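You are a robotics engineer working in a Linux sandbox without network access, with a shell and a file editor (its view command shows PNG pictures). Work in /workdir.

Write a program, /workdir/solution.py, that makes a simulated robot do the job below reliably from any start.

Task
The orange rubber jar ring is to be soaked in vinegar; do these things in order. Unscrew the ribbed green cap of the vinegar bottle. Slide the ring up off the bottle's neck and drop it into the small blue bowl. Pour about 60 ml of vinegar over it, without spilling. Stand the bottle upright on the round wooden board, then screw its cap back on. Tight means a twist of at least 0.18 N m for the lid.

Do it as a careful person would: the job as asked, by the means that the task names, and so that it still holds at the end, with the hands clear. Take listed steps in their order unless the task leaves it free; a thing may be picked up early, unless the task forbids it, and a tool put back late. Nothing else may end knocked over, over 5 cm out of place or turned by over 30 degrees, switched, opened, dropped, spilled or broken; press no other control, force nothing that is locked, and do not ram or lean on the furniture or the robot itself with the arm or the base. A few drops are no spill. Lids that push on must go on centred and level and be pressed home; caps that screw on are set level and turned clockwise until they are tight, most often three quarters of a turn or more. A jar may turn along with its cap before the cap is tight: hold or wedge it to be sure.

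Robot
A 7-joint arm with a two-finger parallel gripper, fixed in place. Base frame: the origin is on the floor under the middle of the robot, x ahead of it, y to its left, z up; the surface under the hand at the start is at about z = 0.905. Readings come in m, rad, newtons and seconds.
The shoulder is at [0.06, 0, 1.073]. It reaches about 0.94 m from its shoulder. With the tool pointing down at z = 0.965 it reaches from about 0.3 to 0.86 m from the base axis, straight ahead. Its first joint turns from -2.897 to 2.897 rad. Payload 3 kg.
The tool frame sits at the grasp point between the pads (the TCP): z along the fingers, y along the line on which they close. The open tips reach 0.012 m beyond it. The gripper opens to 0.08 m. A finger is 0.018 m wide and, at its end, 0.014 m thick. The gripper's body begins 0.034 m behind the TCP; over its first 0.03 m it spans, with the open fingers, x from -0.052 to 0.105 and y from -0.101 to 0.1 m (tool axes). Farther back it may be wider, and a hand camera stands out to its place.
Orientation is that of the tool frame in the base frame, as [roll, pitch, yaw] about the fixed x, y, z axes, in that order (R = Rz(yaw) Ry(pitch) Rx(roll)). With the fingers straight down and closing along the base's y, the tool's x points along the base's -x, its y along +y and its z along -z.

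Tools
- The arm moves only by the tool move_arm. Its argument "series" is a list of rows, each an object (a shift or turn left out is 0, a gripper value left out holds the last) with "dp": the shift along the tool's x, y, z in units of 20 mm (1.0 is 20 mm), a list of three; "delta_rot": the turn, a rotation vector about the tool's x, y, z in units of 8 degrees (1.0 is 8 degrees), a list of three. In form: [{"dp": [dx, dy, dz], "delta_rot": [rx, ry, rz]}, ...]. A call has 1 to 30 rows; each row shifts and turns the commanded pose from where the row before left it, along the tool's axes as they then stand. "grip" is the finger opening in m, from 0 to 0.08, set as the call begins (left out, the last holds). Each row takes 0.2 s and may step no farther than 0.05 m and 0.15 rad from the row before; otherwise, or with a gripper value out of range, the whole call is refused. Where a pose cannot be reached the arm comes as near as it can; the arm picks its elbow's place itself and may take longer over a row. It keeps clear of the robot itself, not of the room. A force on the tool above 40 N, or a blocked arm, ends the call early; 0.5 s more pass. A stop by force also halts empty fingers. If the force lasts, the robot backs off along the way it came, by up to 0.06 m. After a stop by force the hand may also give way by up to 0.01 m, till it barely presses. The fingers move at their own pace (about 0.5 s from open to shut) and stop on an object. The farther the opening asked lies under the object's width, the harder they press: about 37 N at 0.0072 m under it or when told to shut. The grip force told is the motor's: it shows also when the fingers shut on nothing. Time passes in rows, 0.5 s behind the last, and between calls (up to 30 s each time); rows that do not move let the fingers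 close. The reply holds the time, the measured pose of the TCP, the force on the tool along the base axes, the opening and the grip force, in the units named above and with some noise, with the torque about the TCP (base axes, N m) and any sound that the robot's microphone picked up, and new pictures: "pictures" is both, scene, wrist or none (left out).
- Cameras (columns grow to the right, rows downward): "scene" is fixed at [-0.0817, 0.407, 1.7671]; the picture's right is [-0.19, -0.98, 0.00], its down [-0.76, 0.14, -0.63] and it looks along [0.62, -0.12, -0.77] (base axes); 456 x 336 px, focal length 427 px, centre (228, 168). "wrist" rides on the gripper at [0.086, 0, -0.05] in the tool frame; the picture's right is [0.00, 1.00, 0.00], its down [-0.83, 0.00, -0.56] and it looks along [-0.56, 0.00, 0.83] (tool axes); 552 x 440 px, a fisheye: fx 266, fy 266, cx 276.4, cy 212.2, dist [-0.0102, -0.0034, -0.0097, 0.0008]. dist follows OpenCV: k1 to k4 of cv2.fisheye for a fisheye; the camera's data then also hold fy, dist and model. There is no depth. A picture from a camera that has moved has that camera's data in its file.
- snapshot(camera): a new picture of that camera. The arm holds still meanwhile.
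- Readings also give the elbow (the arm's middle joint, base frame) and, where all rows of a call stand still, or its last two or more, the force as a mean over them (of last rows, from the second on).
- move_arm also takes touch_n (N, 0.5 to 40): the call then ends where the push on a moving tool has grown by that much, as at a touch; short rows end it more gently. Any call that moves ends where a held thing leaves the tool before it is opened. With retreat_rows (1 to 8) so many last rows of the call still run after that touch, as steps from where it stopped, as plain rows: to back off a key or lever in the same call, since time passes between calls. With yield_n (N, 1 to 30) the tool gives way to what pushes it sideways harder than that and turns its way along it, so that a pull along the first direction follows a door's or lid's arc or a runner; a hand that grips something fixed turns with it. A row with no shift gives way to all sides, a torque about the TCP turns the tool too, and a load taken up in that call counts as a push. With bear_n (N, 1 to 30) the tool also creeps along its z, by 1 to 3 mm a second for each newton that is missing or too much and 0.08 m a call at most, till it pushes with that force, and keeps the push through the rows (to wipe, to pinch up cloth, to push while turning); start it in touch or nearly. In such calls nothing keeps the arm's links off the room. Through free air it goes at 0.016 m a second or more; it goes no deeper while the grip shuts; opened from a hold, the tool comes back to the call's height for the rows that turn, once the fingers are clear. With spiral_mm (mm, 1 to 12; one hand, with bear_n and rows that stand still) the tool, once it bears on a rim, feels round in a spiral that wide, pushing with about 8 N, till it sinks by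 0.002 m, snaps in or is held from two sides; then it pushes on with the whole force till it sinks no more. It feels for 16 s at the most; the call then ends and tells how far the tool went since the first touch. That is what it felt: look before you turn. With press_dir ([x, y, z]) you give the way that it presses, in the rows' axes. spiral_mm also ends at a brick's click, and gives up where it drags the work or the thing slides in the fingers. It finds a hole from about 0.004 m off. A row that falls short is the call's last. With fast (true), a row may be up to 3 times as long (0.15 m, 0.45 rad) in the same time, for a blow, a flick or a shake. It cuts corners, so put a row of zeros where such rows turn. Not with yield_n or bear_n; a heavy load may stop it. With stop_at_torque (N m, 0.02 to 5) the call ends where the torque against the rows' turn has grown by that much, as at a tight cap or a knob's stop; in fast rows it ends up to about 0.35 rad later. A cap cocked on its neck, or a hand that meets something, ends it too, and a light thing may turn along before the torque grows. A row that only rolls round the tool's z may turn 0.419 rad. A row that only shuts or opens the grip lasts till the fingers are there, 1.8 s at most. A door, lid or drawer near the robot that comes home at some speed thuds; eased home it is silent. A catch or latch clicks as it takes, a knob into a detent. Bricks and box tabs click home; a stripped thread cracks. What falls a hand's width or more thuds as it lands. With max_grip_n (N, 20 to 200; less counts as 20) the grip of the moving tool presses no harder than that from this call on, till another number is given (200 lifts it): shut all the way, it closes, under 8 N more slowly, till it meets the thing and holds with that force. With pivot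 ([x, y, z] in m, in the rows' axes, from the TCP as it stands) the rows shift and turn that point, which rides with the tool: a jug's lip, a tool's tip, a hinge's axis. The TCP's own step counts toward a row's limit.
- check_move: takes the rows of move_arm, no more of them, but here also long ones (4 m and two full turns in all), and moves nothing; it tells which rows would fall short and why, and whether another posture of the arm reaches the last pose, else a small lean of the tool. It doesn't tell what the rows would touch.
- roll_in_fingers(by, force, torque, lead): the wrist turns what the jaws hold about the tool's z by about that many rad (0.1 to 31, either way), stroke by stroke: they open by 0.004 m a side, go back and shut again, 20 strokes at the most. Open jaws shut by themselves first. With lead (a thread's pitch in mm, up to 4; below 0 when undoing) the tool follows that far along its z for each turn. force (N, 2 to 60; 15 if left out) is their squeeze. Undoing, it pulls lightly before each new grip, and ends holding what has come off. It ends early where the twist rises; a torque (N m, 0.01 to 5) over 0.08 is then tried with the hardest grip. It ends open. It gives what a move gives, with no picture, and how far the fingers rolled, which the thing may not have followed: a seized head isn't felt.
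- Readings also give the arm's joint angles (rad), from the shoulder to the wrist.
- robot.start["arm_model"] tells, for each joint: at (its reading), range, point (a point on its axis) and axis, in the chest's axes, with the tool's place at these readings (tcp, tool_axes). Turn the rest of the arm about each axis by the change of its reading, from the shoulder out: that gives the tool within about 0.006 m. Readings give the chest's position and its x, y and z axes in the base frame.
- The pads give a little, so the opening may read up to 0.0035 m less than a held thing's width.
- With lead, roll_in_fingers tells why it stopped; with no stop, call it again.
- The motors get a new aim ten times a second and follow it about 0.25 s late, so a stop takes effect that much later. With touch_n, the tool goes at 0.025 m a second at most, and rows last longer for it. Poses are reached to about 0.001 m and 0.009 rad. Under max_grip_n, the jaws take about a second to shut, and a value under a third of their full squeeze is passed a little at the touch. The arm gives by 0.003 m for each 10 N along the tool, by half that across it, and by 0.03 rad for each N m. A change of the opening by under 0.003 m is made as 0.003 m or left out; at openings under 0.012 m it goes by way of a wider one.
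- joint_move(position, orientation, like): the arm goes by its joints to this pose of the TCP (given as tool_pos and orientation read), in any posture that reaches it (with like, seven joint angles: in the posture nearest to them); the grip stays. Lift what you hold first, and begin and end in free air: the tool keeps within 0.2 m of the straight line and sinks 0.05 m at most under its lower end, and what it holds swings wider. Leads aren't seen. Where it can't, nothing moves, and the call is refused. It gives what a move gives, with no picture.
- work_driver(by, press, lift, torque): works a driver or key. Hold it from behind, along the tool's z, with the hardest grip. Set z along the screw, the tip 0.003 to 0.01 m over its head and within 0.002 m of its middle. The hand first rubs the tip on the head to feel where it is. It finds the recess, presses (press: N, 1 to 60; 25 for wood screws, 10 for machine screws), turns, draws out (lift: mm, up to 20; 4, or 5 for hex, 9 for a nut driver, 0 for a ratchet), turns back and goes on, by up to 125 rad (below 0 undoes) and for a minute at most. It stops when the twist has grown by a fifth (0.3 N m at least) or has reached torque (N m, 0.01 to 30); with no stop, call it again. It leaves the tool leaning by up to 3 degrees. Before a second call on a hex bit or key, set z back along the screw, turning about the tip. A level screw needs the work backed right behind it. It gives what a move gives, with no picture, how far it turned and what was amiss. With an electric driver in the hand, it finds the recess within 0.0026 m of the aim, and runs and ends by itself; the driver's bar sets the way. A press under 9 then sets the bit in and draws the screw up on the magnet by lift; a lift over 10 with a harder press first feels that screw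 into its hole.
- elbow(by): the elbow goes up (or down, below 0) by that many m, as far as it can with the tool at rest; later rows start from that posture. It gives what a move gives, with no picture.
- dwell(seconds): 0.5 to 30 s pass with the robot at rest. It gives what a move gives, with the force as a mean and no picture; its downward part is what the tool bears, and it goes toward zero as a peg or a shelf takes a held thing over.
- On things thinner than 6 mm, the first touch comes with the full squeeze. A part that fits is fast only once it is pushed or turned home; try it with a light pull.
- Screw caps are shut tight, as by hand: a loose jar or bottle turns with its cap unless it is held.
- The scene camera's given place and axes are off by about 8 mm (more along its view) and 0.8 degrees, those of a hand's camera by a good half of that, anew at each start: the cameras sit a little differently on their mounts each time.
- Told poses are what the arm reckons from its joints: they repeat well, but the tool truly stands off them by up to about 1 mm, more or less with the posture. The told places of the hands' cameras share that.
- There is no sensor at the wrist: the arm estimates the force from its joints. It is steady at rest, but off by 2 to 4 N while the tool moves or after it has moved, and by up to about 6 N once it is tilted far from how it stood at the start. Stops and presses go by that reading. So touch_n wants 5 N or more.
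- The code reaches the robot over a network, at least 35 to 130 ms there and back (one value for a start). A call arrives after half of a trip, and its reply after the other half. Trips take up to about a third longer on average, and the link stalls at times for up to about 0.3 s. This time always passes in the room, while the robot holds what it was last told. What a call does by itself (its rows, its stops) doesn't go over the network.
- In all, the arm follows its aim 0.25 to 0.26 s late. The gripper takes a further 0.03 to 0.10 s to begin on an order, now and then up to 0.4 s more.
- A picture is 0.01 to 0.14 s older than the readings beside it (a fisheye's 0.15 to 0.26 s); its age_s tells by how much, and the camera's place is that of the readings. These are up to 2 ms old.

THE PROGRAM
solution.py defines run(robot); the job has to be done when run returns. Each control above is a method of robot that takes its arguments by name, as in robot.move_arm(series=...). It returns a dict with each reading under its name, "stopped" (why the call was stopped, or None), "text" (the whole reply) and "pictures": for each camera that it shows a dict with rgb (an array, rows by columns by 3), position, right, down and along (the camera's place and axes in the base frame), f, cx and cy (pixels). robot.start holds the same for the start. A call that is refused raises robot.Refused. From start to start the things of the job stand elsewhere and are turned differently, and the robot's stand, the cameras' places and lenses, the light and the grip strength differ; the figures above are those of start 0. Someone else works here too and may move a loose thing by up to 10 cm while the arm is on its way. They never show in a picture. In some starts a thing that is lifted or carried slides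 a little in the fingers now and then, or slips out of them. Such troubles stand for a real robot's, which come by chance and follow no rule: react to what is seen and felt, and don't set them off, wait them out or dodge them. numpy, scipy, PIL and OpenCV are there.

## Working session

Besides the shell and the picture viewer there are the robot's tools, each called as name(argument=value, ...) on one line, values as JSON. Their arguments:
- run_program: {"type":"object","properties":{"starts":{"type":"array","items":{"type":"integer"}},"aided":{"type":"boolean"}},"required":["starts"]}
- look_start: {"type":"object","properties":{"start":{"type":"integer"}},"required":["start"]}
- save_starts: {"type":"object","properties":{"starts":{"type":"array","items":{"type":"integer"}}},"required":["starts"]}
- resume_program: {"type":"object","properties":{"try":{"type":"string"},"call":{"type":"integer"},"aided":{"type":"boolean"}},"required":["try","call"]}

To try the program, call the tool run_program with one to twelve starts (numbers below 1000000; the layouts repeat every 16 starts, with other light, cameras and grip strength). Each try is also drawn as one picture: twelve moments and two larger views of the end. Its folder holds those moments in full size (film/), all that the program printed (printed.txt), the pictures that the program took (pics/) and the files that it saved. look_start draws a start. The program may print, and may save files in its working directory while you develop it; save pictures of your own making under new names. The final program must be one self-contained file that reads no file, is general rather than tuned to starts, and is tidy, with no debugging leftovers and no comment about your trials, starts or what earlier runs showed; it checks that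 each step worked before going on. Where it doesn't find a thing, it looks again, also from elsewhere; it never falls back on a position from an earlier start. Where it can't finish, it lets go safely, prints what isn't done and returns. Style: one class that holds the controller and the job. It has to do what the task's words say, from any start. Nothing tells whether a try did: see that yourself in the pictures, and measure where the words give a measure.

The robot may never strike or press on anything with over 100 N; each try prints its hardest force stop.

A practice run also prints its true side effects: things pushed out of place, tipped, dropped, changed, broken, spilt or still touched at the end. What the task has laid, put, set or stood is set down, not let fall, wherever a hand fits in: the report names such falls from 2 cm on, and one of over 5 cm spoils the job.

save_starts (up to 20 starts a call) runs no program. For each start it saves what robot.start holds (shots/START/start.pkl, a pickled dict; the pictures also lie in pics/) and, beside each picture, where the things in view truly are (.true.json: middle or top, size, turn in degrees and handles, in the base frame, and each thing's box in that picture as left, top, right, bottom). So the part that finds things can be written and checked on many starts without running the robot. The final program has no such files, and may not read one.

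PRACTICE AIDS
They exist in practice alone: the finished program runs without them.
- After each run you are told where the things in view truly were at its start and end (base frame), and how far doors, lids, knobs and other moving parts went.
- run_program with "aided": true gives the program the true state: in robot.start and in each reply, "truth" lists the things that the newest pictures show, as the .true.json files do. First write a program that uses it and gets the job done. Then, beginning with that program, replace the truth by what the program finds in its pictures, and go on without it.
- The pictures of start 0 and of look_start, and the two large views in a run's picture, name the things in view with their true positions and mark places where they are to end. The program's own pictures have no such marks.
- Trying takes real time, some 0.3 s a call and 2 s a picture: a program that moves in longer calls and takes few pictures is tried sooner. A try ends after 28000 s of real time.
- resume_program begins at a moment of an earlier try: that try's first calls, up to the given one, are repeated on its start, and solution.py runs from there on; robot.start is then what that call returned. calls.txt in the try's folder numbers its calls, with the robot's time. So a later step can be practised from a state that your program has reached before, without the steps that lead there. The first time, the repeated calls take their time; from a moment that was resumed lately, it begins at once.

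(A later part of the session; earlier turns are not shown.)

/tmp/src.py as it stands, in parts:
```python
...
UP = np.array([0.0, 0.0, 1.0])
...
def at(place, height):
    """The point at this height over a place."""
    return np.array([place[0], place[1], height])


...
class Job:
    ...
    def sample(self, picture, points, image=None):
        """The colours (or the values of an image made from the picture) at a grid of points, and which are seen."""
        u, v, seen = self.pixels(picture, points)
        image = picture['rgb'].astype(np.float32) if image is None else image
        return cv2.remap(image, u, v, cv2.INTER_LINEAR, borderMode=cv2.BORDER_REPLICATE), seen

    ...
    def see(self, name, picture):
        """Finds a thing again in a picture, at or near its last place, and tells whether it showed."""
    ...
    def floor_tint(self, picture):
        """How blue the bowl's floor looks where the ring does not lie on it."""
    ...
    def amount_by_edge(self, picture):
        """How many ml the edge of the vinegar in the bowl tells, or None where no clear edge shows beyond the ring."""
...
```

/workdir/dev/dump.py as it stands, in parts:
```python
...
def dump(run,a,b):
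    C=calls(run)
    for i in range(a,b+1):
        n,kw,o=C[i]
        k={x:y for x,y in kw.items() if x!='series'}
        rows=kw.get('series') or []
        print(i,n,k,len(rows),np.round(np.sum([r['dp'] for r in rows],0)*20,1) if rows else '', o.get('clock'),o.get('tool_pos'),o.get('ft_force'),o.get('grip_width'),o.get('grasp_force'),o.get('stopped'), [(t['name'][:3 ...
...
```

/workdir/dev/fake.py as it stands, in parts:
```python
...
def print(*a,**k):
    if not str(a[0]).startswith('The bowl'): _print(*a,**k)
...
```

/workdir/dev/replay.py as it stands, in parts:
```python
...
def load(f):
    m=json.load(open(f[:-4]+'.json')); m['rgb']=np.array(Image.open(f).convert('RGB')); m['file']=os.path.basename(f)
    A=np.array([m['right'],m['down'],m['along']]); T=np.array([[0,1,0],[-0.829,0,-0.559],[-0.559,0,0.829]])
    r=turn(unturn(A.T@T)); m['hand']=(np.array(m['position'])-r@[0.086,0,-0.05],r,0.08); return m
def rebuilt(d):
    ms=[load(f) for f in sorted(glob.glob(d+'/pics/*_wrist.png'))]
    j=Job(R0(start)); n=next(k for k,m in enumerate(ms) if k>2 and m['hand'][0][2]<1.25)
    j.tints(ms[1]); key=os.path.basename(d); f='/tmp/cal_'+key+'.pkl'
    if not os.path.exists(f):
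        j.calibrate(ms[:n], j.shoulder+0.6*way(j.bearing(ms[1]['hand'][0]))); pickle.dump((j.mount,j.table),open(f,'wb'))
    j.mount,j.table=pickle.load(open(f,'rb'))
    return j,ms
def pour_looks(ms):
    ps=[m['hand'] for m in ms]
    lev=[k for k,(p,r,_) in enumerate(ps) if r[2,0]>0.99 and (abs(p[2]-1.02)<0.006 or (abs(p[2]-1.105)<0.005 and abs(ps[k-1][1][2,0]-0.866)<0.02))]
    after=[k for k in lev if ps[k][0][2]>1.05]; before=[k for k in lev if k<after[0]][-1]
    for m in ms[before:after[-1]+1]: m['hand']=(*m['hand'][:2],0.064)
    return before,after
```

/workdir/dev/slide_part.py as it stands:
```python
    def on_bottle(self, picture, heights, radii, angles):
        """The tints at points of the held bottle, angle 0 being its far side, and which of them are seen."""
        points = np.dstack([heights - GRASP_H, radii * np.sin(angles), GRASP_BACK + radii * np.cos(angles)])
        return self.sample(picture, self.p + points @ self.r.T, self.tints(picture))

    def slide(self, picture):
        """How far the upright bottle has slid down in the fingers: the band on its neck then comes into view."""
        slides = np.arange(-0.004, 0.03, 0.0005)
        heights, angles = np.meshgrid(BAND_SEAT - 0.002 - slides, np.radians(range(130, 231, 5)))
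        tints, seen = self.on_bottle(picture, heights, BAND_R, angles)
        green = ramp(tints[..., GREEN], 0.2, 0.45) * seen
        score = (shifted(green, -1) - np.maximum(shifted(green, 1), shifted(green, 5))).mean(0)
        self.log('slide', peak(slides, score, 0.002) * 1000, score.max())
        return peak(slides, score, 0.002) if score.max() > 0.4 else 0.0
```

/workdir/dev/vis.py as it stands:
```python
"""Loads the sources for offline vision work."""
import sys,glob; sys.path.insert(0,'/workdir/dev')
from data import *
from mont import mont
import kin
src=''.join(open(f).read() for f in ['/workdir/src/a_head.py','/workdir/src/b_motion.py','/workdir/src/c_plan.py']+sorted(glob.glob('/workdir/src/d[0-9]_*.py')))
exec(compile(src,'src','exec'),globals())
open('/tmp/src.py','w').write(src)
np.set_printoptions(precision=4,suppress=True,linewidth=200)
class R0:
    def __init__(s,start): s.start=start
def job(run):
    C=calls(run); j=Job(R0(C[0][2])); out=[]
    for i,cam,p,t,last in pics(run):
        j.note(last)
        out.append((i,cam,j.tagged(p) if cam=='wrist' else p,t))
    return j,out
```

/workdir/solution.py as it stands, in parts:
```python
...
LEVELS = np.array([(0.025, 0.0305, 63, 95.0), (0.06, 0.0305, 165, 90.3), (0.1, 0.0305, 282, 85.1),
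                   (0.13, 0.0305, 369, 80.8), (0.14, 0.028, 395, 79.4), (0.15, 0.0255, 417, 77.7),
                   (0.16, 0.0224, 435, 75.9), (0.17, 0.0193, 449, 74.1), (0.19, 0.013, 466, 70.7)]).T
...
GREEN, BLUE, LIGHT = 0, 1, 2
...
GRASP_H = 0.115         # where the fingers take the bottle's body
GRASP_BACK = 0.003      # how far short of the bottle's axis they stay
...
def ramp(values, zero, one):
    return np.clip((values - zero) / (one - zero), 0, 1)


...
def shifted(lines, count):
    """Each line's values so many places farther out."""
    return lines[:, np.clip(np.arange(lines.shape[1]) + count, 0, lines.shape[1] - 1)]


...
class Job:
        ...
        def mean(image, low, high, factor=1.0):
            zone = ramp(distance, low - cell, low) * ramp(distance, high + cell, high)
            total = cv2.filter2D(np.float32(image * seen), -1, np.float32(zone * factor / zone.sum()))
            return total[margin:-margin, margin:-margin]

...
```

```bash
cd /workdir/dev; sed -n 190,232p ../runs/047_start314/calls.txt | cut -c1-160; cat > /tmp/v.py <<'E'
from replay import *
d='/workdir/runs/047_start314'
j,ms=rebuilt(d); before,after=pour_looks(ms)
peeks=[k for k in range(before,after[-1]) if abs(ms[k]['hand'][1][2,0]-0.866)<0.02]
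print(before,after,peeks,[ms[k]['file'] for k in peeks])
tiles=[]
for k in peeks:
    p,r,_=ms[k]['hand']; side=r[:,0]*[1,1,0]; side/=np.linalg.norm(side)
    j.place={'bowl':at(p+0.132*side+0.11*r[:,2],j.table)}; print(j.see('bowl',ms[k]), j.place['bowl'], j.floor_tint(ms[k]), j.amount_by_edge(ms[k]))
    tiles.append(cv2.resize(ms[k]['rgb'][170:330,20:180],(480,480),interpolation=cv2.INTER_CUBIC))
row=np.hstack(tiles)
lv=[cv2.resize(ms[k]['rgb'][200:420,166:386],(480,480),interpolation=cv2.INTER_CUBIC) for k in [before]+after]
row2=np.hstack(lv)
w=max(row.shape[1],row2.shape[1])
pad=lambda a:np.pad(a,((0,0),(0,w-a.shape[1]),(0,0)))
Image.fromarray(np.vstack([pad(row),pad(row2)])).save('/tmp/m.png')
E
cp /tmp/v.py t_314.py; python3 t_314.py
```

```text
190 240.3 s move_arm
191 241.1 s move_arm
192 242.6 s move_arm
193 243.6 s move_arm
194 245.1 s move_arm
195 247.0 s joint_move
196 248.6 s move_arm
197 249.5 s move_arm
198 251.0 s move_arm
199 252.6 s move_arm
200 254.8 s move_arm
201 254.9 s snapshot
202 256.1 s move_arm
203 256.9 s move_arm
204 266.4 s dwell
205 267.8 s move_arm
206 269.9 s move_arm
207 270.9 s move_arm
208 272.6 s move_arm
209 273.5 s move_arm
210 274.9 s move_arm
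211 277.1 s move_arm
212 277.1 s snapshot
213 278.6 s move_arm
214 279.4 s move_arm
215 288.9 s dwell
216 290.3 s move_arm
217 292.5 s move_arm
218 293.4 s move_arm
219 294.8 s move_arm
220 295.8 s move_arm
221 297.4 s move_arm
222 299.5 s move_arm
223 299.6 s snapshot
224 300.8 s move_arm
225 301.6 s move_arm
226 311.1 s dwell
227 312.5 s move_arm
228 314.7 s move_arm
229 315.6 s move_arm
230 317.0 s move_arm
231 318.0 s move_arm
232 319.5 s joint_move
38 [41, 43, 45] [39, 40, 42, 44] ['231_wrist.png', '242_wrist.png', '254_wrist.png', '265_wrist.png']
True [0.3051 0.5109 0.9054] 0.078795314 None
True [0.305  0.5111 0.9054] -0.27135307 None
True [0.3052 0.5111 0.9054] -0.36502385 38.196467380681476
True [0.3051 0.5109 0.9054] -0.45414174 52.70222375255436
```

View /tmp/m.png

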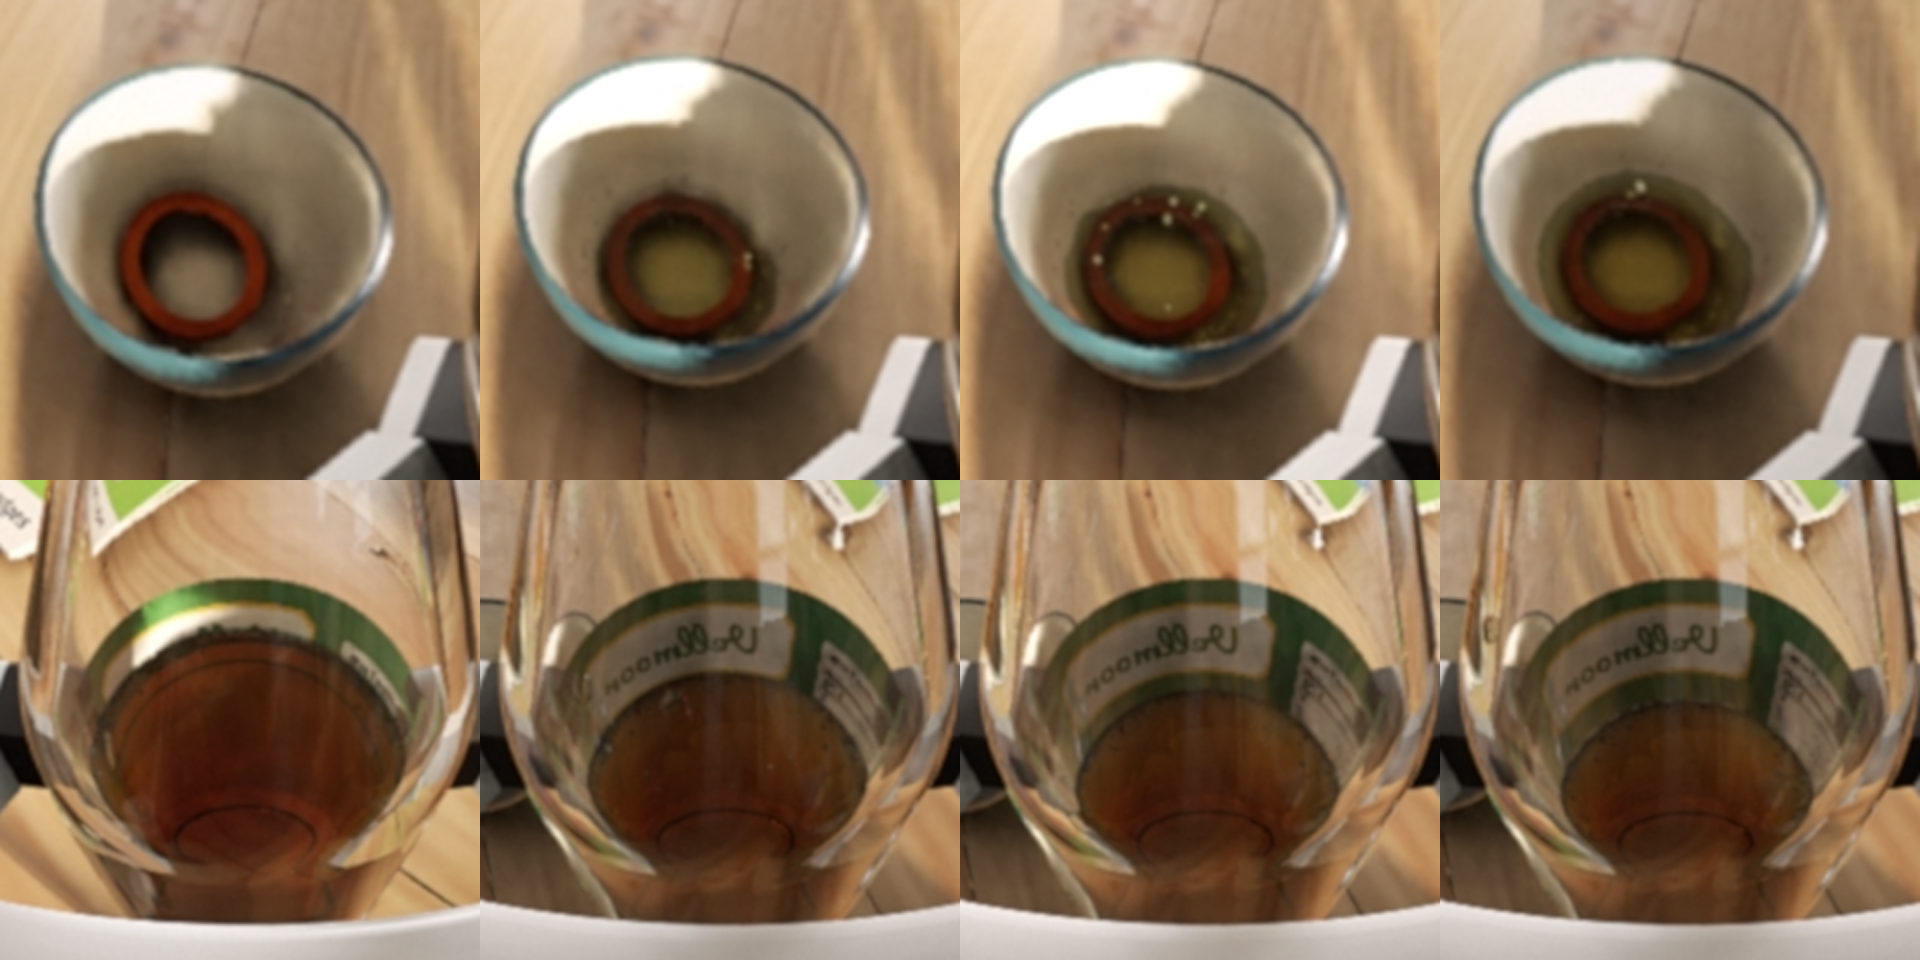

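```bash
cd /workdir/dev; cat > t_pools.py <<'E'
from replay import *
tiles=[]
for pre in sys.argv[1:]:
  for d in sorted(glob.glob(f'/workdir/runs/{pre}*')):
    j,ms=rebuilt(d); before,after=pour_looks(ms)
    k=after[-1]-1
    p,r,_=ms[k]['hand']; side=r[:,0]*[1,1,0]; side/=np.linalg.norm(side)
    j.place={'bowl':at(p+0.132*side+0.11*r[:,2],j.table)}; j.see('bowl',ms[k])
    b=j.place['bowl']; cam=np.array(ms[k]['position']); f=(b-cam)*[1,1,0]; f/=np.linalg.norm(f); s=np.cross(f,UP)
    g=np.arange(-0.075,0.075,0.0003333)[:450]; U,V=np.meshgrid(g,-g)
    pts=b+UP*0.0255+U[...,None]*s+V[...,None]*f
    rgb,_=j.sample(ms[k],pts,ms[k]['rgb'].astype(np.float32))
    im=Image.fromarray(np.uint8(np.clip(rgb*1.3,0,255))); dr=ImageDraw.Draw(im)
    R=0.0441/0.0003333
    for a in np.radians(range(0,360,10)): x,y=225+R*np.cos(a),225+R*np.sin(a); dr.ellipse((x-1,y-1,x+1,y+1),fill=(0,255,255))
    dr.text((4,4),os.path.basename(d)+' table %.4f'%j.table,fill=(255,255,0)); tiles.append(np.array(im))
while len(tiles)%4: tiles.append(tiles[0]*0)
Image.fromarray(np.vstack([np.hstack(tiles[k:k+4]) for k in range(0,len(tiles),4)])).save('/tmp/m.png')
E
python3 t_pools.py 047
```

```text
(no output)
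```

View /tmp/m.png

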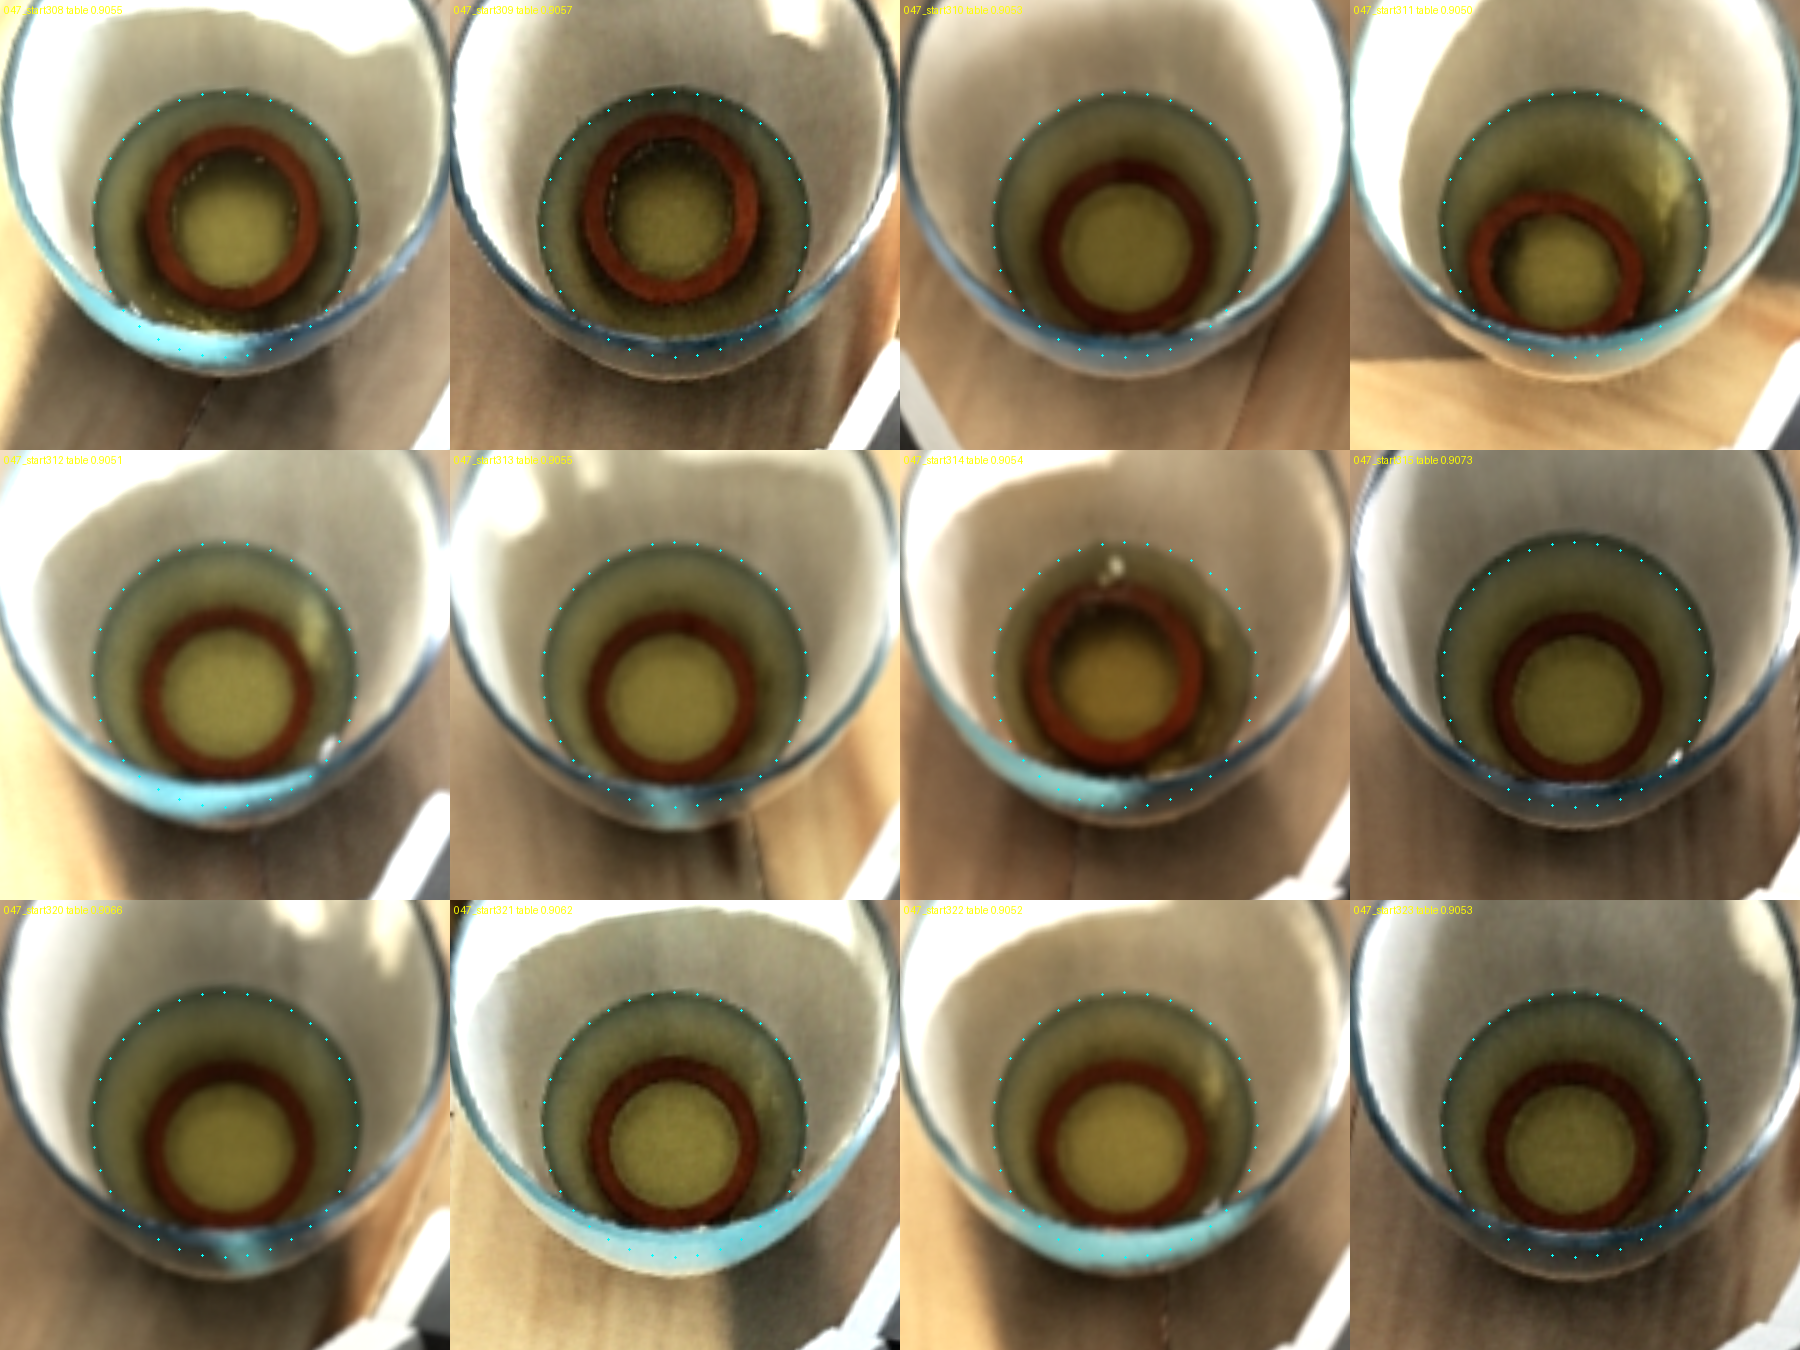

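```bash
cd /workdir; cp solution.py old/final_047.py; cp -r src src_047; cat dev/build.sh; sh dev/build.sh; wc -l solution.py
```

```text
#!/bin/bash
# build.sh [extra]   (env ASSIST=1 lets the truth stand in where vision fails)
cd /workdir/src
{ cat a_head.py b_motion.py c_plan.py d[0-9]_*.py e_job.py f_tail.py; echo "ASSIST=${ASSIST:-0}"; echo "STEPS='survey search recover let_go unscrew put_down fetch_ring pick_ring drop_ring ring_in_bowl take_bottle pour stand_bottle take_cap seat_cap recap seek_cap roll_over'.split()"; cat $1 z_dev.py; } > ../solution.py
python3 -m py_compile ../solution.py
1536 solution.py
```

run_program(starts=[314,315,320])

```text
start 314: the program ran to its end; ended at 456 s after 347 calls; force stops 0; side effects: none; picture: runs/048_start314/film.png
truly, at the start (base frame, m): condiment bottle middle [0.584, 0.641, 1.021], turned -169.0 degrees; rubber jar seal middle [0.584, 0.641, 1.077], turned -169.0 degrees; small bowl middle [0.303, 0.512, 0.938], turned -8.0 degrees; round cheese board middle [0.679, 0.341, 0.912], turned 56.0 degrees; lid middle [0.584, 0.641, 1.132], turned -169.0 degrees
truly, at the end (base frame, m): condiment bottle middle [0.682, 0.335, 1.035], turned 44.0 degrees; small bowl middle [0.303, 0.512, 0.938], turned -8.0 degrees; round cheese board middle [0.679, 0.341, 0.912], turned 55.0 degrees; lid middle [0.682, 0.335, 1.146], turned -170.0 degrees
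.328 [0.3615 0.9915] | p [0.6822 0.3371 1.1514] F [0.9, 0.8, 30.6] w 0.031 28.9 
[338] 445.9s twist 280.0 rise -4.1 0.279 [0.1615 0.5915] | p [0.682  0.3367 1.1513] F [0.4, -0.2, 29.8] w 0.031 29.0 
[340] 448.6s twist 315.0 rise -5.4 0.333 [ 0.4615 -0.9085] | p [0.6823 0.3352 1.15  ] F [0.3, -3.0, 32.5] w 0.0306 28.2 
[345] 453.9s tight True -0.8 -5.4 | p [0.6757 0.3421 1.2141] F [1.6, -1.5, -2.8] w 0.0799 0.0 
   [346] spot board w n1 reach 0.015 score 1.20 err None [0.679  0.3428 0.9051]
   [346] spot bottle w n1 reach 0.015 score 1.60 err None [0.6847 0.3345 0.9191]
The job is done.
cpu 11

start 315: the program ran to its end; ended at 366 s after 253 calls; force stops 0; side effects: none; picture: runs/048_start315/film.png
truly, at the start (base frame, m): condiment bottle middle [0.459, 0.248, 1.021], turned 18.0 degrees; rubber jar seal middle [0.459, 0.248, 1.077], turned 18.0 degrees; small bowl middle [0.509, 0.42, 0.938], turned 82.0 degrees; round cheese board middle [0.671, 0.247, 0.912], turned 41.0 degrees; lid middle [0.459, 0.248, 1.132], turned 18.0 degrees
truly, at the end (base frame, m): condiment bottle middle [0.676, 0.251, 1.035], turned -162.0 degrees; small bowl middle [0.509, 0.42, 0.938], turned 82.0 degrees; round cheese board middle [0.672, 0.247, 0.912], turned 40.0 degrees; lid middle [0.676, 0.251, 1.146], turned -79.0 degrees
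0.2909 -0.103 ] | p [0.6756 0.252  1.1523] F [-1.6, -1.4, 29.6] w 0.0308 31.2 
[245] 356.1s twist 266.667 rise -3.6 0.317 [ 0.1909 -0.903 ] | p [0.6755 0.2512 1.152 ] F [0.5, 0.1, 33.2] w 0.0308 31.0 
[246] 357.8s twist 300.0 rise -3.4 0.423 [0.2909 0.097 ] | p [0.6756 0.2522 1.1522] F [-1.3, -2.8, 35.0] w 0.0308 30.5 
[251] 363.4s tight True -1.3 -3.4 | p [0.6752 0.2532 1.217 ] F [-0.5, -0.5, -1.1] w 0.08 0.0 
   [252] spot board w n1 reach 0.015 score 1.08 err None [0.672  0.2489 0.9067]
   [252] spot bottle w n1 reach 0.015 score 1.60 err None [0.6759 0.2534 0.9207]
The job is done.
cpu 11

start 320: the program ran to its end; ended at 365 s after 245 calls; force stops 0; side effects: none; picture: runs/048_start320/film.png
truly, at the start (base frame, m): condiment bottle middle [0.482, 0.576, 1.021], turned -107.0 degrees; rubber jar seal middle [0.482, 0.576, 1.077], turned -107.0 degrees; small bowl middle [0.363, 0.515, 0.938], turned -133.0 degrees; round cheese board middle [0.537, 0.178, 0.912], turned 72.0 degrees
truly, at the end (base frame, m): condiment bottle middle [0.543, 0.178, 1.035], turned 105.0 degrees; small bowl middle [0.363, 0.515, 0.938], turned -133.0 degrees; round cheese board middle [0.538, 0.179, 0.912], turned 71.0 degrees; lid middle [0.543, 0.178, 1.146], turned 60.0 degrees
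[0.3233 0.3253] | p [0.5422 0.1776 1.1522] F [2.4, -0.7, 33.0] w 0.0307 34.6 
[237] 356.0s twist 266.667 rise -2.5 0.283 [0.2233 0.4253] | p [0.5421 0.1777 1.1522] F [1.1, -2.4, 34.4] w 0.0307 35.3 
[238] 357.8s twist 300.0 rise -2.4 0.385 [ 0.3233 -0.2747] | p [0.5422 0.177  1.1523] F [0.2, -0.6, 33.3] w 0.0307 34.8 
[243] 363.1s tight True -1.2 -2.4 | p [0.5422 0.1783 1.217 ] F [-0.5, 0.8, -1.2] w 0.0799 0.1 
   [244] spot board w n1 reach 0.015 score 1.26 err None [0.5397 0.1787 0.906 ]
   [244] spot bottle w n1 reach 0.015 score 1.60 err None [0.5438 0.1784 0.92  ]
The job is done.
cpu 11
```

```bash
cd /workdir/runs; for s in 314 315 320; do echo == $s; grep -E "measured|nudged|tipped|holds|level|full" 048_start$s/printed.txt | cut -c1-150; done
```

```text
== 314
[177] 232.0s level 107.117 0.887 | p [0.5831 0.6414 1.0209] F [-3.4, -1.1, 4.5] w 0.0648 29.5 
[186] 244.2s nudged 85.775 -6.0 79.687 | p [0.4265 0.5632 1.0298] F [0.6, 0.8, -5.0] w 0.0648 28.8 
[187] 244.9s nudged 85.775 0.1 85.817 | p [0.4257 0.5626 1.0298] F [-2.0, 0.7, -4.2] w 0.0648 29.0 
[188] 254.5s tipped 85.775 85.703 | p [0.4263 0.5631 1.0297] F [-2.0, 0.4, -4.3] w 0.0648 29.5 
[193] 261.4s level 92.897 0.67 | p [0.4701 0.4651 1.1049] F [-1.2, -0.9, -3.1] w 0.0648 29.0 
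[193] 261.4s measured 85.703 tint edge level tilt 45.24 43.805 41.415 34.203 | p [0.4701 0.4651 1.1049] F [-1.2, -0.9, -3.1] w 0.0648 29.0 
[197] 266.4s nudged 86.315 -6.0 79.916 | p [0.4262 0.563  1.0294] F [-2.8, 1.2, -4.4] w 0.0648 28.8 
[198] 267.1s nudged 86.315 0.1 86.505 | p [0.4255 0.5631 1.0301] F [-1.7, -1.2, -5.3] w 0.0648 29.0 
[199] 276.7s tipped 86.315 86.39 | p [0.4259 0.5631 1.03  ] F [-1.7, -1.2, -5.1] w 0.0648 28.6 
[204] 283.8s level 86.778 0.498 | p [0.4705 0.4652 1.105 ] F [-1.8, 0.9, -2.0] w 0.0648 29.1 
[204] 283.8s measured 86.39 tint edge level tilt 60.01 60.717 59.313 49.673 | p [0.4705 0.4652 1.105 ] F [-1.8, 0.9, -2.0] w 0.0648 29.1 
The bowl holds about 60 ml.
== 315
[141] 203.0s level 148.426 0.833 | p [0.4624 0.2464 1.0221] F [-2.8, -4.0, -2.2] w 0.0638 31.6 
[150] 214.7s nudged 80.702 -6.0 74.301 | p [0.6399 0.4477 1.0309] F [1.9, -2.9, -9.6] w 0.0635 30.2 
[151] 215.4s nudged 80.702 0.1 80.603 | p [0.6395 0.4477 1.0311] F [1.8, -3.2, -9.6] w 0.0635 30.4 
[152] 225.0s tipped 80.702 80.489 | p [0.6395 0.4476 1.0312] F [1.8, -3.3, -9.3] w 0.0635 30.4 
[157] 231.7s level 125.978 0.907 | p [0.6644 0.3429 1.1067] F [2.7, -3.6, -10.3] w 0.0635 30.5 
[157] 231.7s measured 80.489 tint edge level tilt 37.18 None 56.201 38.76 | p [0.6644 0.3429 1.1067] F [2.7, -3.6, -10.3] w 0.0635 30.5 
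[161] 236.8s nudged 81.473 -6.0 75.218 | p [0.6402 0.4473 1.0312] F [2.5, -3.3, -9.7] w 0.0635 30.2 
[162] 237.6s nudged 81.473 0.1 81.406 | p [0.6396 0.4467 1.0306] F [2.6, -2.7, -9.3] w 0.0635 30.3 
[163] 247.1s tipped 81.473 81.406 | p [0.6396 0.4468 1.0309] F [2.7, -2.6, -9.0] w 0.0635 30.1 
[168] 253.9s level 121.253 0.898 | p [0.6642 0.3419 1.1063] F [1.2, -2.8, -9.5] w 0.0635 30.0 
[168] 253.9s measured 81.406 tint edge level tilt 59.002 54.582 69.905 56.792 | p [0.6642 0.3419 1.1063] F [1.2, -2.8, -9.5] w 0.0635 30.0 
The bowl holds about 59 ml.
== 320
[137] 199.3s level 110.051 0.981 | p [0.4843 0.5754 1.0215] F [-1.6, -0.6, 3.6] w 0.0644 34.9 
[146] 211.2s nudged 85.397 -6.0 79.057 | p [0.4706 0.5951 1.0305] F [0.1, 1.2, -4.5] w 0.0636 34.8 
[147] 212.0s nudged 85.397 0.1 85.416 | p [0.4701 0.5948 1.0306] F [0.8, -0.1, -6.7] w 0.0636 35.2 
[148] 221.6s tipped 85.397 85.474 | p [0.4698 0.5951 1.031 ] F [-0.2, 0.0, -6.5] w 0.0636 35.2 
[153] 229.0s level 93.477 0.93 | p [0.5378 0.5127 1.106 ] F [1.3, 2.0, -5.9] w 0.0636 34.6 
[153] 229.0s measured 85.474 tint edge level tilt 41.393 None 48.229 37.554 | p [0.5378 0.5127 1.106 ] F [1.3, 2.0, -5.9] w 0.0636 34.6 
[157] 233.9s nudged 86.177 -6.0 79.916 | p [0.471  0.5954 1.0307] F [-2.2, 0.7, -5.8] w 0.0636 35.1 
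[158] 234.7s nudged 86.177 0.1 86.104 | p [0.4705 0.5949 1.031 ] F [0.0, 1.2, -6.9] w 0.0636 34.6 
[159] 244.2s tipped 86.177 86.104 | p [0.4705 0.5949 1.0311] F [0.0, 1.3, -6.8] w 0.0636 34.8 
[164] 251.6s level 85.922 0.718 | p [0.5374 0.5129 1.1057] F [1.8, 0.3, -7.5] w 0.0636 34.6 
[164] 251.6s measured 86.104 tint edge level tilt 66.689 65.084 70.327 51.735 | p [0.5374 0.5129 1.1057] F [1.8, 0.3, -7.5] w 0.0636 34.6 
The bowl holds about 67 ml.
```

```bash
cd /workdir/dev; sed -i "s#d='/workdir/runs/047_start314'#d='/workdir/runs/'+sys.argv[1]#" t_314.py; python3 t_314.py 048_start314
```

```text
35 [38, 40] [36, 37, 39] ['213_wrist.png', '225_wrist.png', '237_wrist.png']
True [0.3047 0.511  0.9051] 0.08302886 None
True [0.3049 0.5111 0.9051] -0.27325195 43.862075053388445
True [0.3044 0.5108 0.9051] -0.34733737 60.63369027552001
```

View /tmp/m.png

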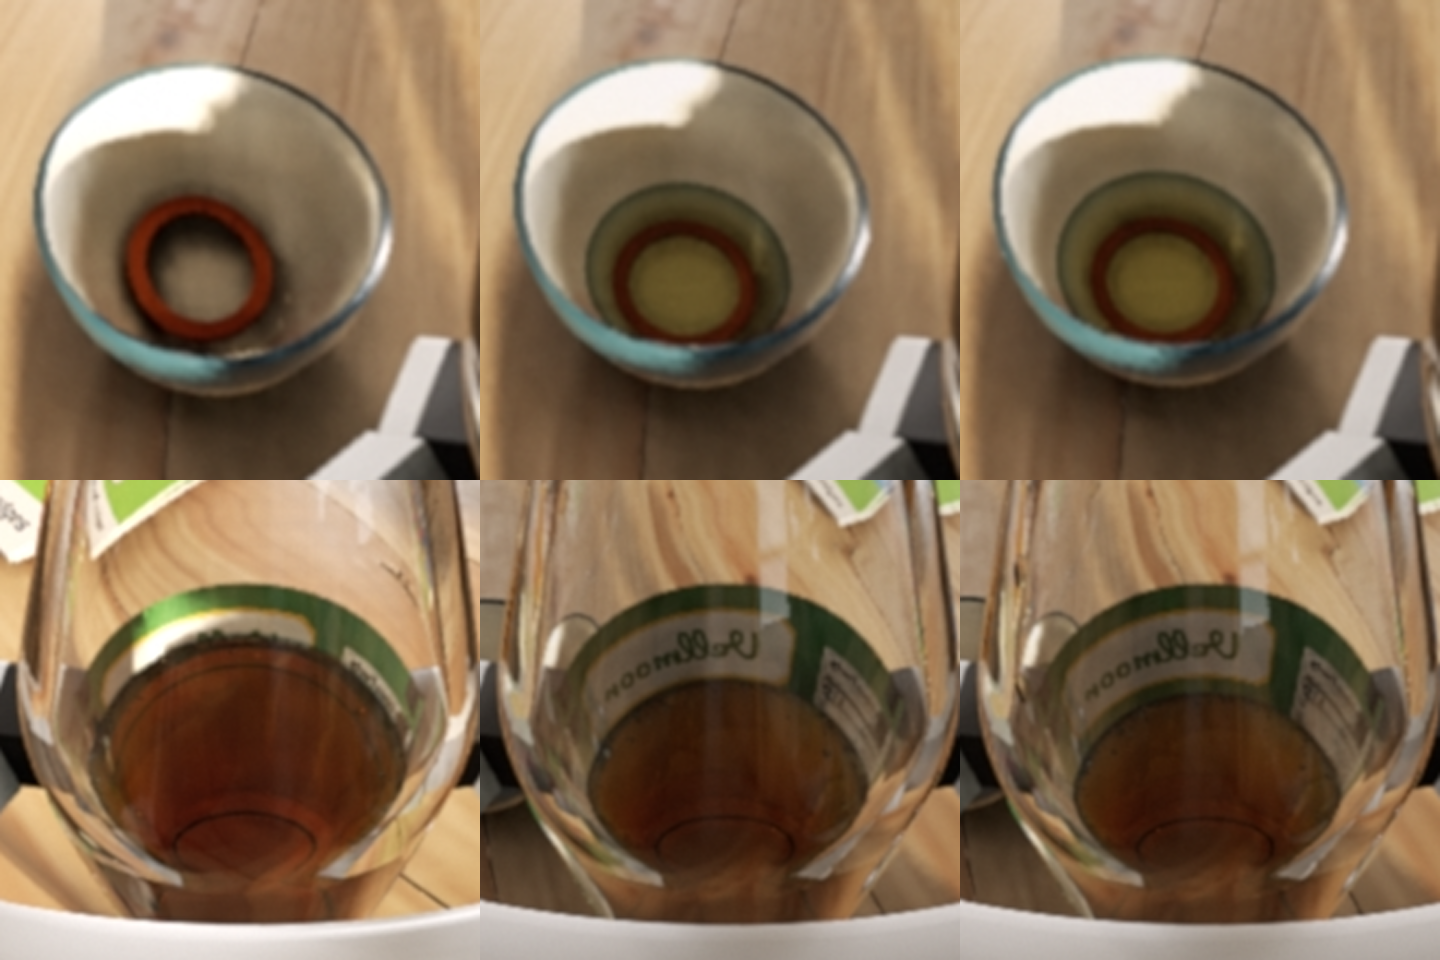

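```bash
cd /workdir/runs; for d in 04[2-8]_*; do f=$d/printed.txt; if grep -q "measured" $f; then echo -n "$d: "; grep -E " measured | tipped " $f | sed -E 's/ \| p.*//; s/^\[[0-9]+\] [0-9.]+s //; s/tint edge level tilt//' | awk '{if($1=="tipped") printf "(ask %.2f got %.2f) ",$2,$3; else {printf "["; for(i=3;i<=NF;i++) printf "%s ", ($i=="None"?"-":int($i+0.5)); printf "] "}}'; echo; fi; done | cut -c1-220; cat ../src/b_motion.py | grep -n "def go" -A40 | head -90
```

```text
044_start115: [0 0 0 5 0 0 0 0 0 0 0 0 0 0 0 0 0 0 ] (ask 84.86 got 84.90) [31 34 35 34 ] (ask 86.08 got 86.10) [69 70 78 61 ] 
044_start116: (ask 83.49 got 83.41) [25 - 33 33 ] (ask 84.77 got 84.90) [66 69 69 63 ] 
044_start119: [0 0 0 3 0 0 0 0 0 0 0 0 0 0 0 0 0 0 ] (ask 84.35 got 84.50) [25 - 34 37 ] (ask 85.70 got 85.88) [68 69 77 66 ] 
044_start122: (ask 79.54 got 79.29) [44 - 47 48 ] (ask 80.02 got 80.03) [53 - 57 61 ] 
044_start123: (ask 80.92 got 80.78) [27 - 35 43 ] (ask 82.01 got 82.21) [55 60 63 72 ] 
044_start124: (ask 81.85 got 82.21) [66 66 93 49 ] 
044_start125: (ask 83.01 got 82.89) [28 - 31 33 ] (ask 84.32 got 84.39) [67 67 76 63 ] 
044_start126: (ask 79.67 got 79.69) [37 - 45 51 ] (ask 80.49 got 80.49) [56 55 65 66 ] 
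048_start314: (ask 85.78 got 85.70) [45 44 41 34 ] (ask 86.31 got 86.39) [60 61 59 50 ] 
048_start315: (ask 80.70 got 80.49) [37 - 56 39 ] (ask 81.47 got 81.41) [59 55 70 57 ] 
048_start320: (ask 85.40 got 85.47) [41 - 48 38 ] (ask 86.18 got 86.10) [67 65 70 52 ] 
85:    def go(self, *poses, step=0.04, swing=0.14, **options):
86-        """Goes through poses that may lie far apart, on straight lines."""
87-        return self.follow([pose for a, b in zip((self.aim, *poses), poses) for pose in between(a, b, step, swing)],
88-                           **options)
89-
90-    def shift(self, vector, **options):
91-        return self.go((self.aim[0] + vector, self.aim[1]), **options)
92-
93:    def go_exactly(self, pose):
94-        """Goes to a pose in free air and takes up what the arm is left short of it."""
95-        self.go(pose, step=0.02)
96-        if np.linalg.norm(self.p - pose[0]) > 0.0006:
97-            self.aim = (self.p, self.aim[1])
98-            self.go(pose, step=0.02)
99-
100-    def lower(self, depth, newtons=6, step=0.0015):
101-        """Goes slowly down, this far at most, and tells whether it ended at a touch."""
102-        return not self.shift(-depth * UP, step=step, touch_n=newtons)
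103-
104-    def sink_to(self, pose):
105-        """Goes over a pose and down to it, where nothing should be in the way."""
106-        self.go((at(pose[0], self.aim[0][2]), pose[1]))
107-        if self.lower(self.aim[0][2] - pose[0][2], 8, 0.005):
108-            raise RuntimeError('the hand met something on its way down')
109-
110-    def grip(self, opening):
111-        self.follow([self.aim], grip=opening)
112-        return self.width
113-
114-    def travel(self, paths, meant=()):
115-        """Goes to the first pose of the best of these paths and gives its index, or None if none will do."""
116-        chosen = self.choose(paths, meant)
117-        if chosen is None:
118-            return None
119-        index, route = chosen
120-        ps, rs, _, _ = self.forward(route)
121-        ps[-1], rs[-1] = paths[index][0]
122-        for q, p, r in zip(route, ps, rs):
123-            self.note(self.robot.joint_move(position=p.tolist(), orientation=roll_pitch_yaw(r), like=q.tolist()))
124-            self.aim = (p, r)
125-            self.check_stop(self.reply['stopped'] or '')
126-        return index
127-
```

```bash
cd /workdir/dev; cat > t_lv.py <<'E'
from replay import *
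import inspect
d='/workdir/runs/'+sys.argv[1]
j,ms=rebuilt(d); before,after=pour_looks(ms)
for k in [before]+after:
    picture=ms[k]; j.p,j.r,j.width=picture['hand']; self=j
    levels = np.arange(0.06, 0.19, 0.0005)
    heights, angles = np.meshgrid(levels, np.radians([*range(-50, -29, 2), *range(30, 51, 2)]))
    radii = np.interp(heights, LEVELS[0], LEVELS[1])
    wall = np.dstack([heights - GRASP_H, radii * np.sin(angles), GRASP_BACK + radii * np.cos(angles)])
    tints, _ = self.sample(picture, self.p + wall @ self.r.T, self.tints(picture))
    blue = tints[..., LIGHT] + tints[..., BLUE]
    drop = np.tanh(np.maximum(shifted(blue, 3) - shifted(blue, -3), 0) / 0.4)
    dark = np.mean([ramp(shifted(blue, -k), -0.2, -0.6) for k in range(3, 30, 3)], axis=0)
    no_label = ramp(shifted(tints[..., GREEN], -5), 0.3, 0.15)
    score = (drop * dark * no_label).mean(0)
    pk=[i for i in range(1,len(score)-1) if score[i]>=score[i-1] and score[i]>score[i+1] and score[i]>0.15]
    print(k,[(round(levels[i]*1000,1),round(float(score[i]),2)) for i in pk])
E
python3 t_lv.py 047_start314; grep -n "def tints" -A22 ../solution.py
```

```text
38 [(np.float64(92.0), 0.18), (np.float64(98.0), 0.32), (np.float64(108.0), 0.9)]
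41 [(np.float64(70.5), 0.19), (np.float64(84.5), 0.16), (np.float64(88.0), 0.18), (np.float64(94.0), 0.7), (np.float64(106.0), 0.25), (np.float64(123.0), 0.22)]
43 [(np.float64(71.0), 0.25), (np.float64(79.0), 0.21), (np.float64(87.0), 0.51), (np.float64(94.5), 0.46), (np.float64(106.0), 0.22), (np.float64(123.0), 0.21)]
45 [(np.float64(61.5), 0.16), (np.float64(67.5), 0.15), (np.float64(72.0), 0.22), (np.float64(76.0), 0.18), (np.float64(77.0), 0.18), (np.float64(82.0), 0.49), (np.float64(94.5), 0.47), (np.float64(106.0), 0.25), (np.float64(122.5), 0.26)]
601:    def tints(self, picture):
602-        """How much greener than red, and how much bluer than the rest, each pixel is than the wood of the room."""
603-        if 'tints' not in picture:
604-            red, green, blue = np.moveaxis(picture['rgb'].astype(np.float32) + 12, -1, 0)
605-            tints = np.log(np.dstack([green / red, 2 * blue / (red + green), red + green + blue]))
606-            key = 'hand' in picture
607-            if key not in self.wood:
608-                woody = (red > 70) & (red < 255) & (tints[..., BLUE] < np.percentile(tints[red > 70, BLUE], 70))
609-                self.wood[key] = np.median(tints[woody], axis=0)
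610-            picture['tints'] = tints - self.wood[key]
611-        return picture['tints']
612-
613-    def evidence(self, part, picture, middle, reach, cell):
614-        """Level maps round middle: how well a part fits at each place, and what share of it would be seen there."""
615-        radius = max(CIRCLES[part][2]) if part in CIRCLES else CAP_R
616-        margin = round((radius + 0.018) / cell)
617-        grid = level_grid(middle, (round(reach / cell) + margin) * cell, cell)
618-        tints, seen = self.sample(picture, grid, self.tints(picture))
619-        ray = grid - self.eye(picture)[0]
620-        seen &= np.hypot(ray[..., 0], ray[..., 1]) < -2.5 * ray[..., 2]
621-        offsets = level_grid(np.zeros(3), margin * cell, cell)
622-        distance = np.linalg.norm(offsets, axis=2) + 1e-9
623-
```

```bash
cd /workdir/dev; cat > t_lv2.py <<'E'
from replay import *
import matplotlib; matplotlib.use('Agg')
E
python3 -c "import matplotlib" 2>&1 | tail -1
cat > t_lv2.py <<'E'
from replay import *
import pickle
data=[]
for pre in sys.argv[1:]:
  for d in sorted(glob.glob(f'/workdir/runs/{pre}*')):
    try:
        j,ms=rebuilt(d); before,after=pour_looks(ms)
    except Exception as e:
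        print(d,'skip',repr(e)[:60]); continue
    for k in [before]+after:
        picture=ms[k]; j.p,j.r,j.width=picture['hand']; self=j
        levels = np.arange(0.06, 0.19, 0.0005)
        heights, angles = np.meshgrid(levels, np.radians([*range(-50, -29, 2), *range(30, 51, 2)]))
        radii = np.interp(heights, LEVELS[0], LEVELS[1])
        wall = np.dstack([heights - GRASP_H, radii * np.sin(angles), GRASP_BACK + radii * np.cos(angles)])
        tints, _ = self.sample(picture, self.p + wall @ self.r.T, self.tints(picture))
        rgb, _ = self.sample(picture, self.p + wall @ self.r.T, picture['rgb'].astype(np.float32))
        data.append((os.path.basename(d),k,tints,rgb))
pickle.dump(data,open('/tmp/walls.pkl','wb')); print(len(data))
E
timeout 560 python3 t_lv2.py 044 045 046 047 048; grep -n "def shifted" -A6 ../solution.py; grep -n "def ramp" -A4 ../solution.py
```

```text
ModuleNotFoundError: No module named 'matplotlib'
/workdir/runs/044_start115 skip IndexError('list index out of range')
/workdir/runs/044_start116 skip IndexError('list index out of range')
/workdir/runs/044_start119 skip IndexError('list index out of range')
/workdir/runs/044_start122 skip IndexError('list index out of range')
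/workdir/runs/044_start123 skip IndexError('list index out of range')
/workdir/runs/044_start124 skip IndexError('list index out of range')
/workdir/runs/044_start125 skip IndexError('list index out of range')
/workdir/runs/044_start126 skip IndexError('list index out of range')
/workdir/runs/045_start112 skip IndexError('list index out of range')
72
151:def shifted(lines, count):
152-    """Each line's values so many places farther out."""
153-    return lines[:, np.clip(np.arange(lines.shape[1]) + count, 0, lines.shape[1] - 1)]
154-
155-
156-def peak(values, scores, reach):
157-    """The middle of the highest peak of the scores."""
138:def ramp(values, zero, one):
139-    return np.clip((values - zero) / (one - zero), 0, 1)
140-
141-
142-def blur(image, sigma):
```

```bash
cd /workdir/dev; cat > t_lv3.py <<'E'
from replay import *
data=pickle.load(open('/tmp/walls.pkl','rb'))
levels = np.arange(0.06, 0.19, 0.0005)
def old(tints):
    blue = tints[..., LIGHT] + tints[..., BLUE]
    drop = np.tanh(np.maximum(shifted(blue, 3) - shifted(blue, -3), 0) / 0.4)
    dark = np.mean([ramp(shifted(blue, -k), -0.2, -0.6) for k in range(3, 30, 3)], axis=0)
    no_label = ramp(shifted(tints[..., GREEN], -5), 0.3, 0.15)
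    return (drop * dark * no_label).mean(0)
tiles=[]
for name,k,t,rgb in data:
    s=old(t); i=s.argmax(); far=np.abs(np.arange(len(s))-i)>8; i2=np.where(far,s,0).argmax()
    g=np.median(t[...,GREEN],0)
    print(name[4:],k,'%.1f %.2f | %.1f %.2f'%(levels[i]*1000,s[i],levels[i2]*1000,s[i2]),'g below',np.round([g[max(0,i-q)] for q in (4,8,12,18,26)],2),'rival',np.round([g[max(0,i2-q)] for q in (4,8,12,18,26)],2)) if s[i2]>0.55*s[i] else None
    im=np.uint8(np.clip(rgb.transpose(1,0,2)[::-1]*1.4,0,255)); im=cv2.resize(im,(44,520),interpolation=cv2.INTER_NEAREST)
    im=np.pad(im,((0,0),(0,6),(0,0))); y=2*(len(s)-1-i); im[y:y+2,-12:]=(0,255,255); y=2*(len(s)-1-i2); im[y:y+2,-6:]=(255,0,255); tiles.append(im)
while len(tiles)%36: tiles.append(tiles[0]*0)
Image.fromarray(np.vstack([np.hstack(tiles[k:k+36]) for k in range(0,len(tiles),36)])).save('/tmp/m.png')
E
python3 t_lv3.py
```

```text
start301 29 143.5 0.84 | 135.5 0.51 g below [ 0.01 -0.03 -0.04 -0.11 -0.16] rival [-0.11 -0.13 -0.16 -0.12 -0.1 ]
start303 34 89.5 0.72 | 97.0 0.42 g below [-0.2  -0.24 -0.26 -0.31 -0.36] rival [ 0.06  0.07  0.05 -0.18 -0.26]
start304 26 151.5 1.00 | 141.5 0.82 g below [ 0.   -0.1  -0.16 -0.21 -0.2 ] rival [-0.18 -0.22 -0.28 -0.32 -0.4 ]
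start304 29 132.0 0.93 | 136.5 0.61 g below [-0.17 -0.17 -0.15 -0.16 -0.16] rival [ 0.06 -0.05 -0.19 -0.17 -0.16]
start306 29 116.5 0.46 | 104.0 0.33 g below [ 0.07  0.04  0.02 -0.09 -0.25] rival [-0.27 -0.28 -0.27 -0.3  -0.31]
start308 33 116.5 0.52 | 124.5 0.37 g below [ 0.03 -0.04 -0.08 -0.2  -0.28] rival [ 0.1   0.24  0.2   0.06 -0.05]
start313 31 92.0 0.65 | 96.5 0.45 g below [-0.07 -0.12 -0.14 -0.17 -0.21] rival [ 0.06  0.07 -0.05 -0.13 -0.17]
start314 43 87.0 0.51 | 94.5 0.46 g below [-0.04 -0.08 -0.11 -0.15 -0.2 ] rival [ 0.07  0.08  0.06 -0.02 -0.1 ]
start314 45 82.0 0.49 | 94.5 0.47 g below [-0.03 -0.08 -0.11 -0.15 -0.2 ] rival [0.08 0.09 0.08 0.07 0.01]
start320 29 101.5 0.88 | 106.5 0.60 g below [-0.02 -0.1  -0.19 -0.23 -0.27] rival [ 0.1   0.09  0.04 -0.1  -0.22]
start314 40 86.5 0.52 | 92.5 0.48 g below [-0.03 -0.07 -0.11 -0.15 -0.2 ] rival [ 0.07  0.1   0.04 -0.06 -0.12]
start320 34 86.5 0.78 | 122.5 0.48 g below [-0.04 -0.13 -0.18 -0.2  -0.24] rival [0.1  0.26 0.25 0.14 0.09]
```

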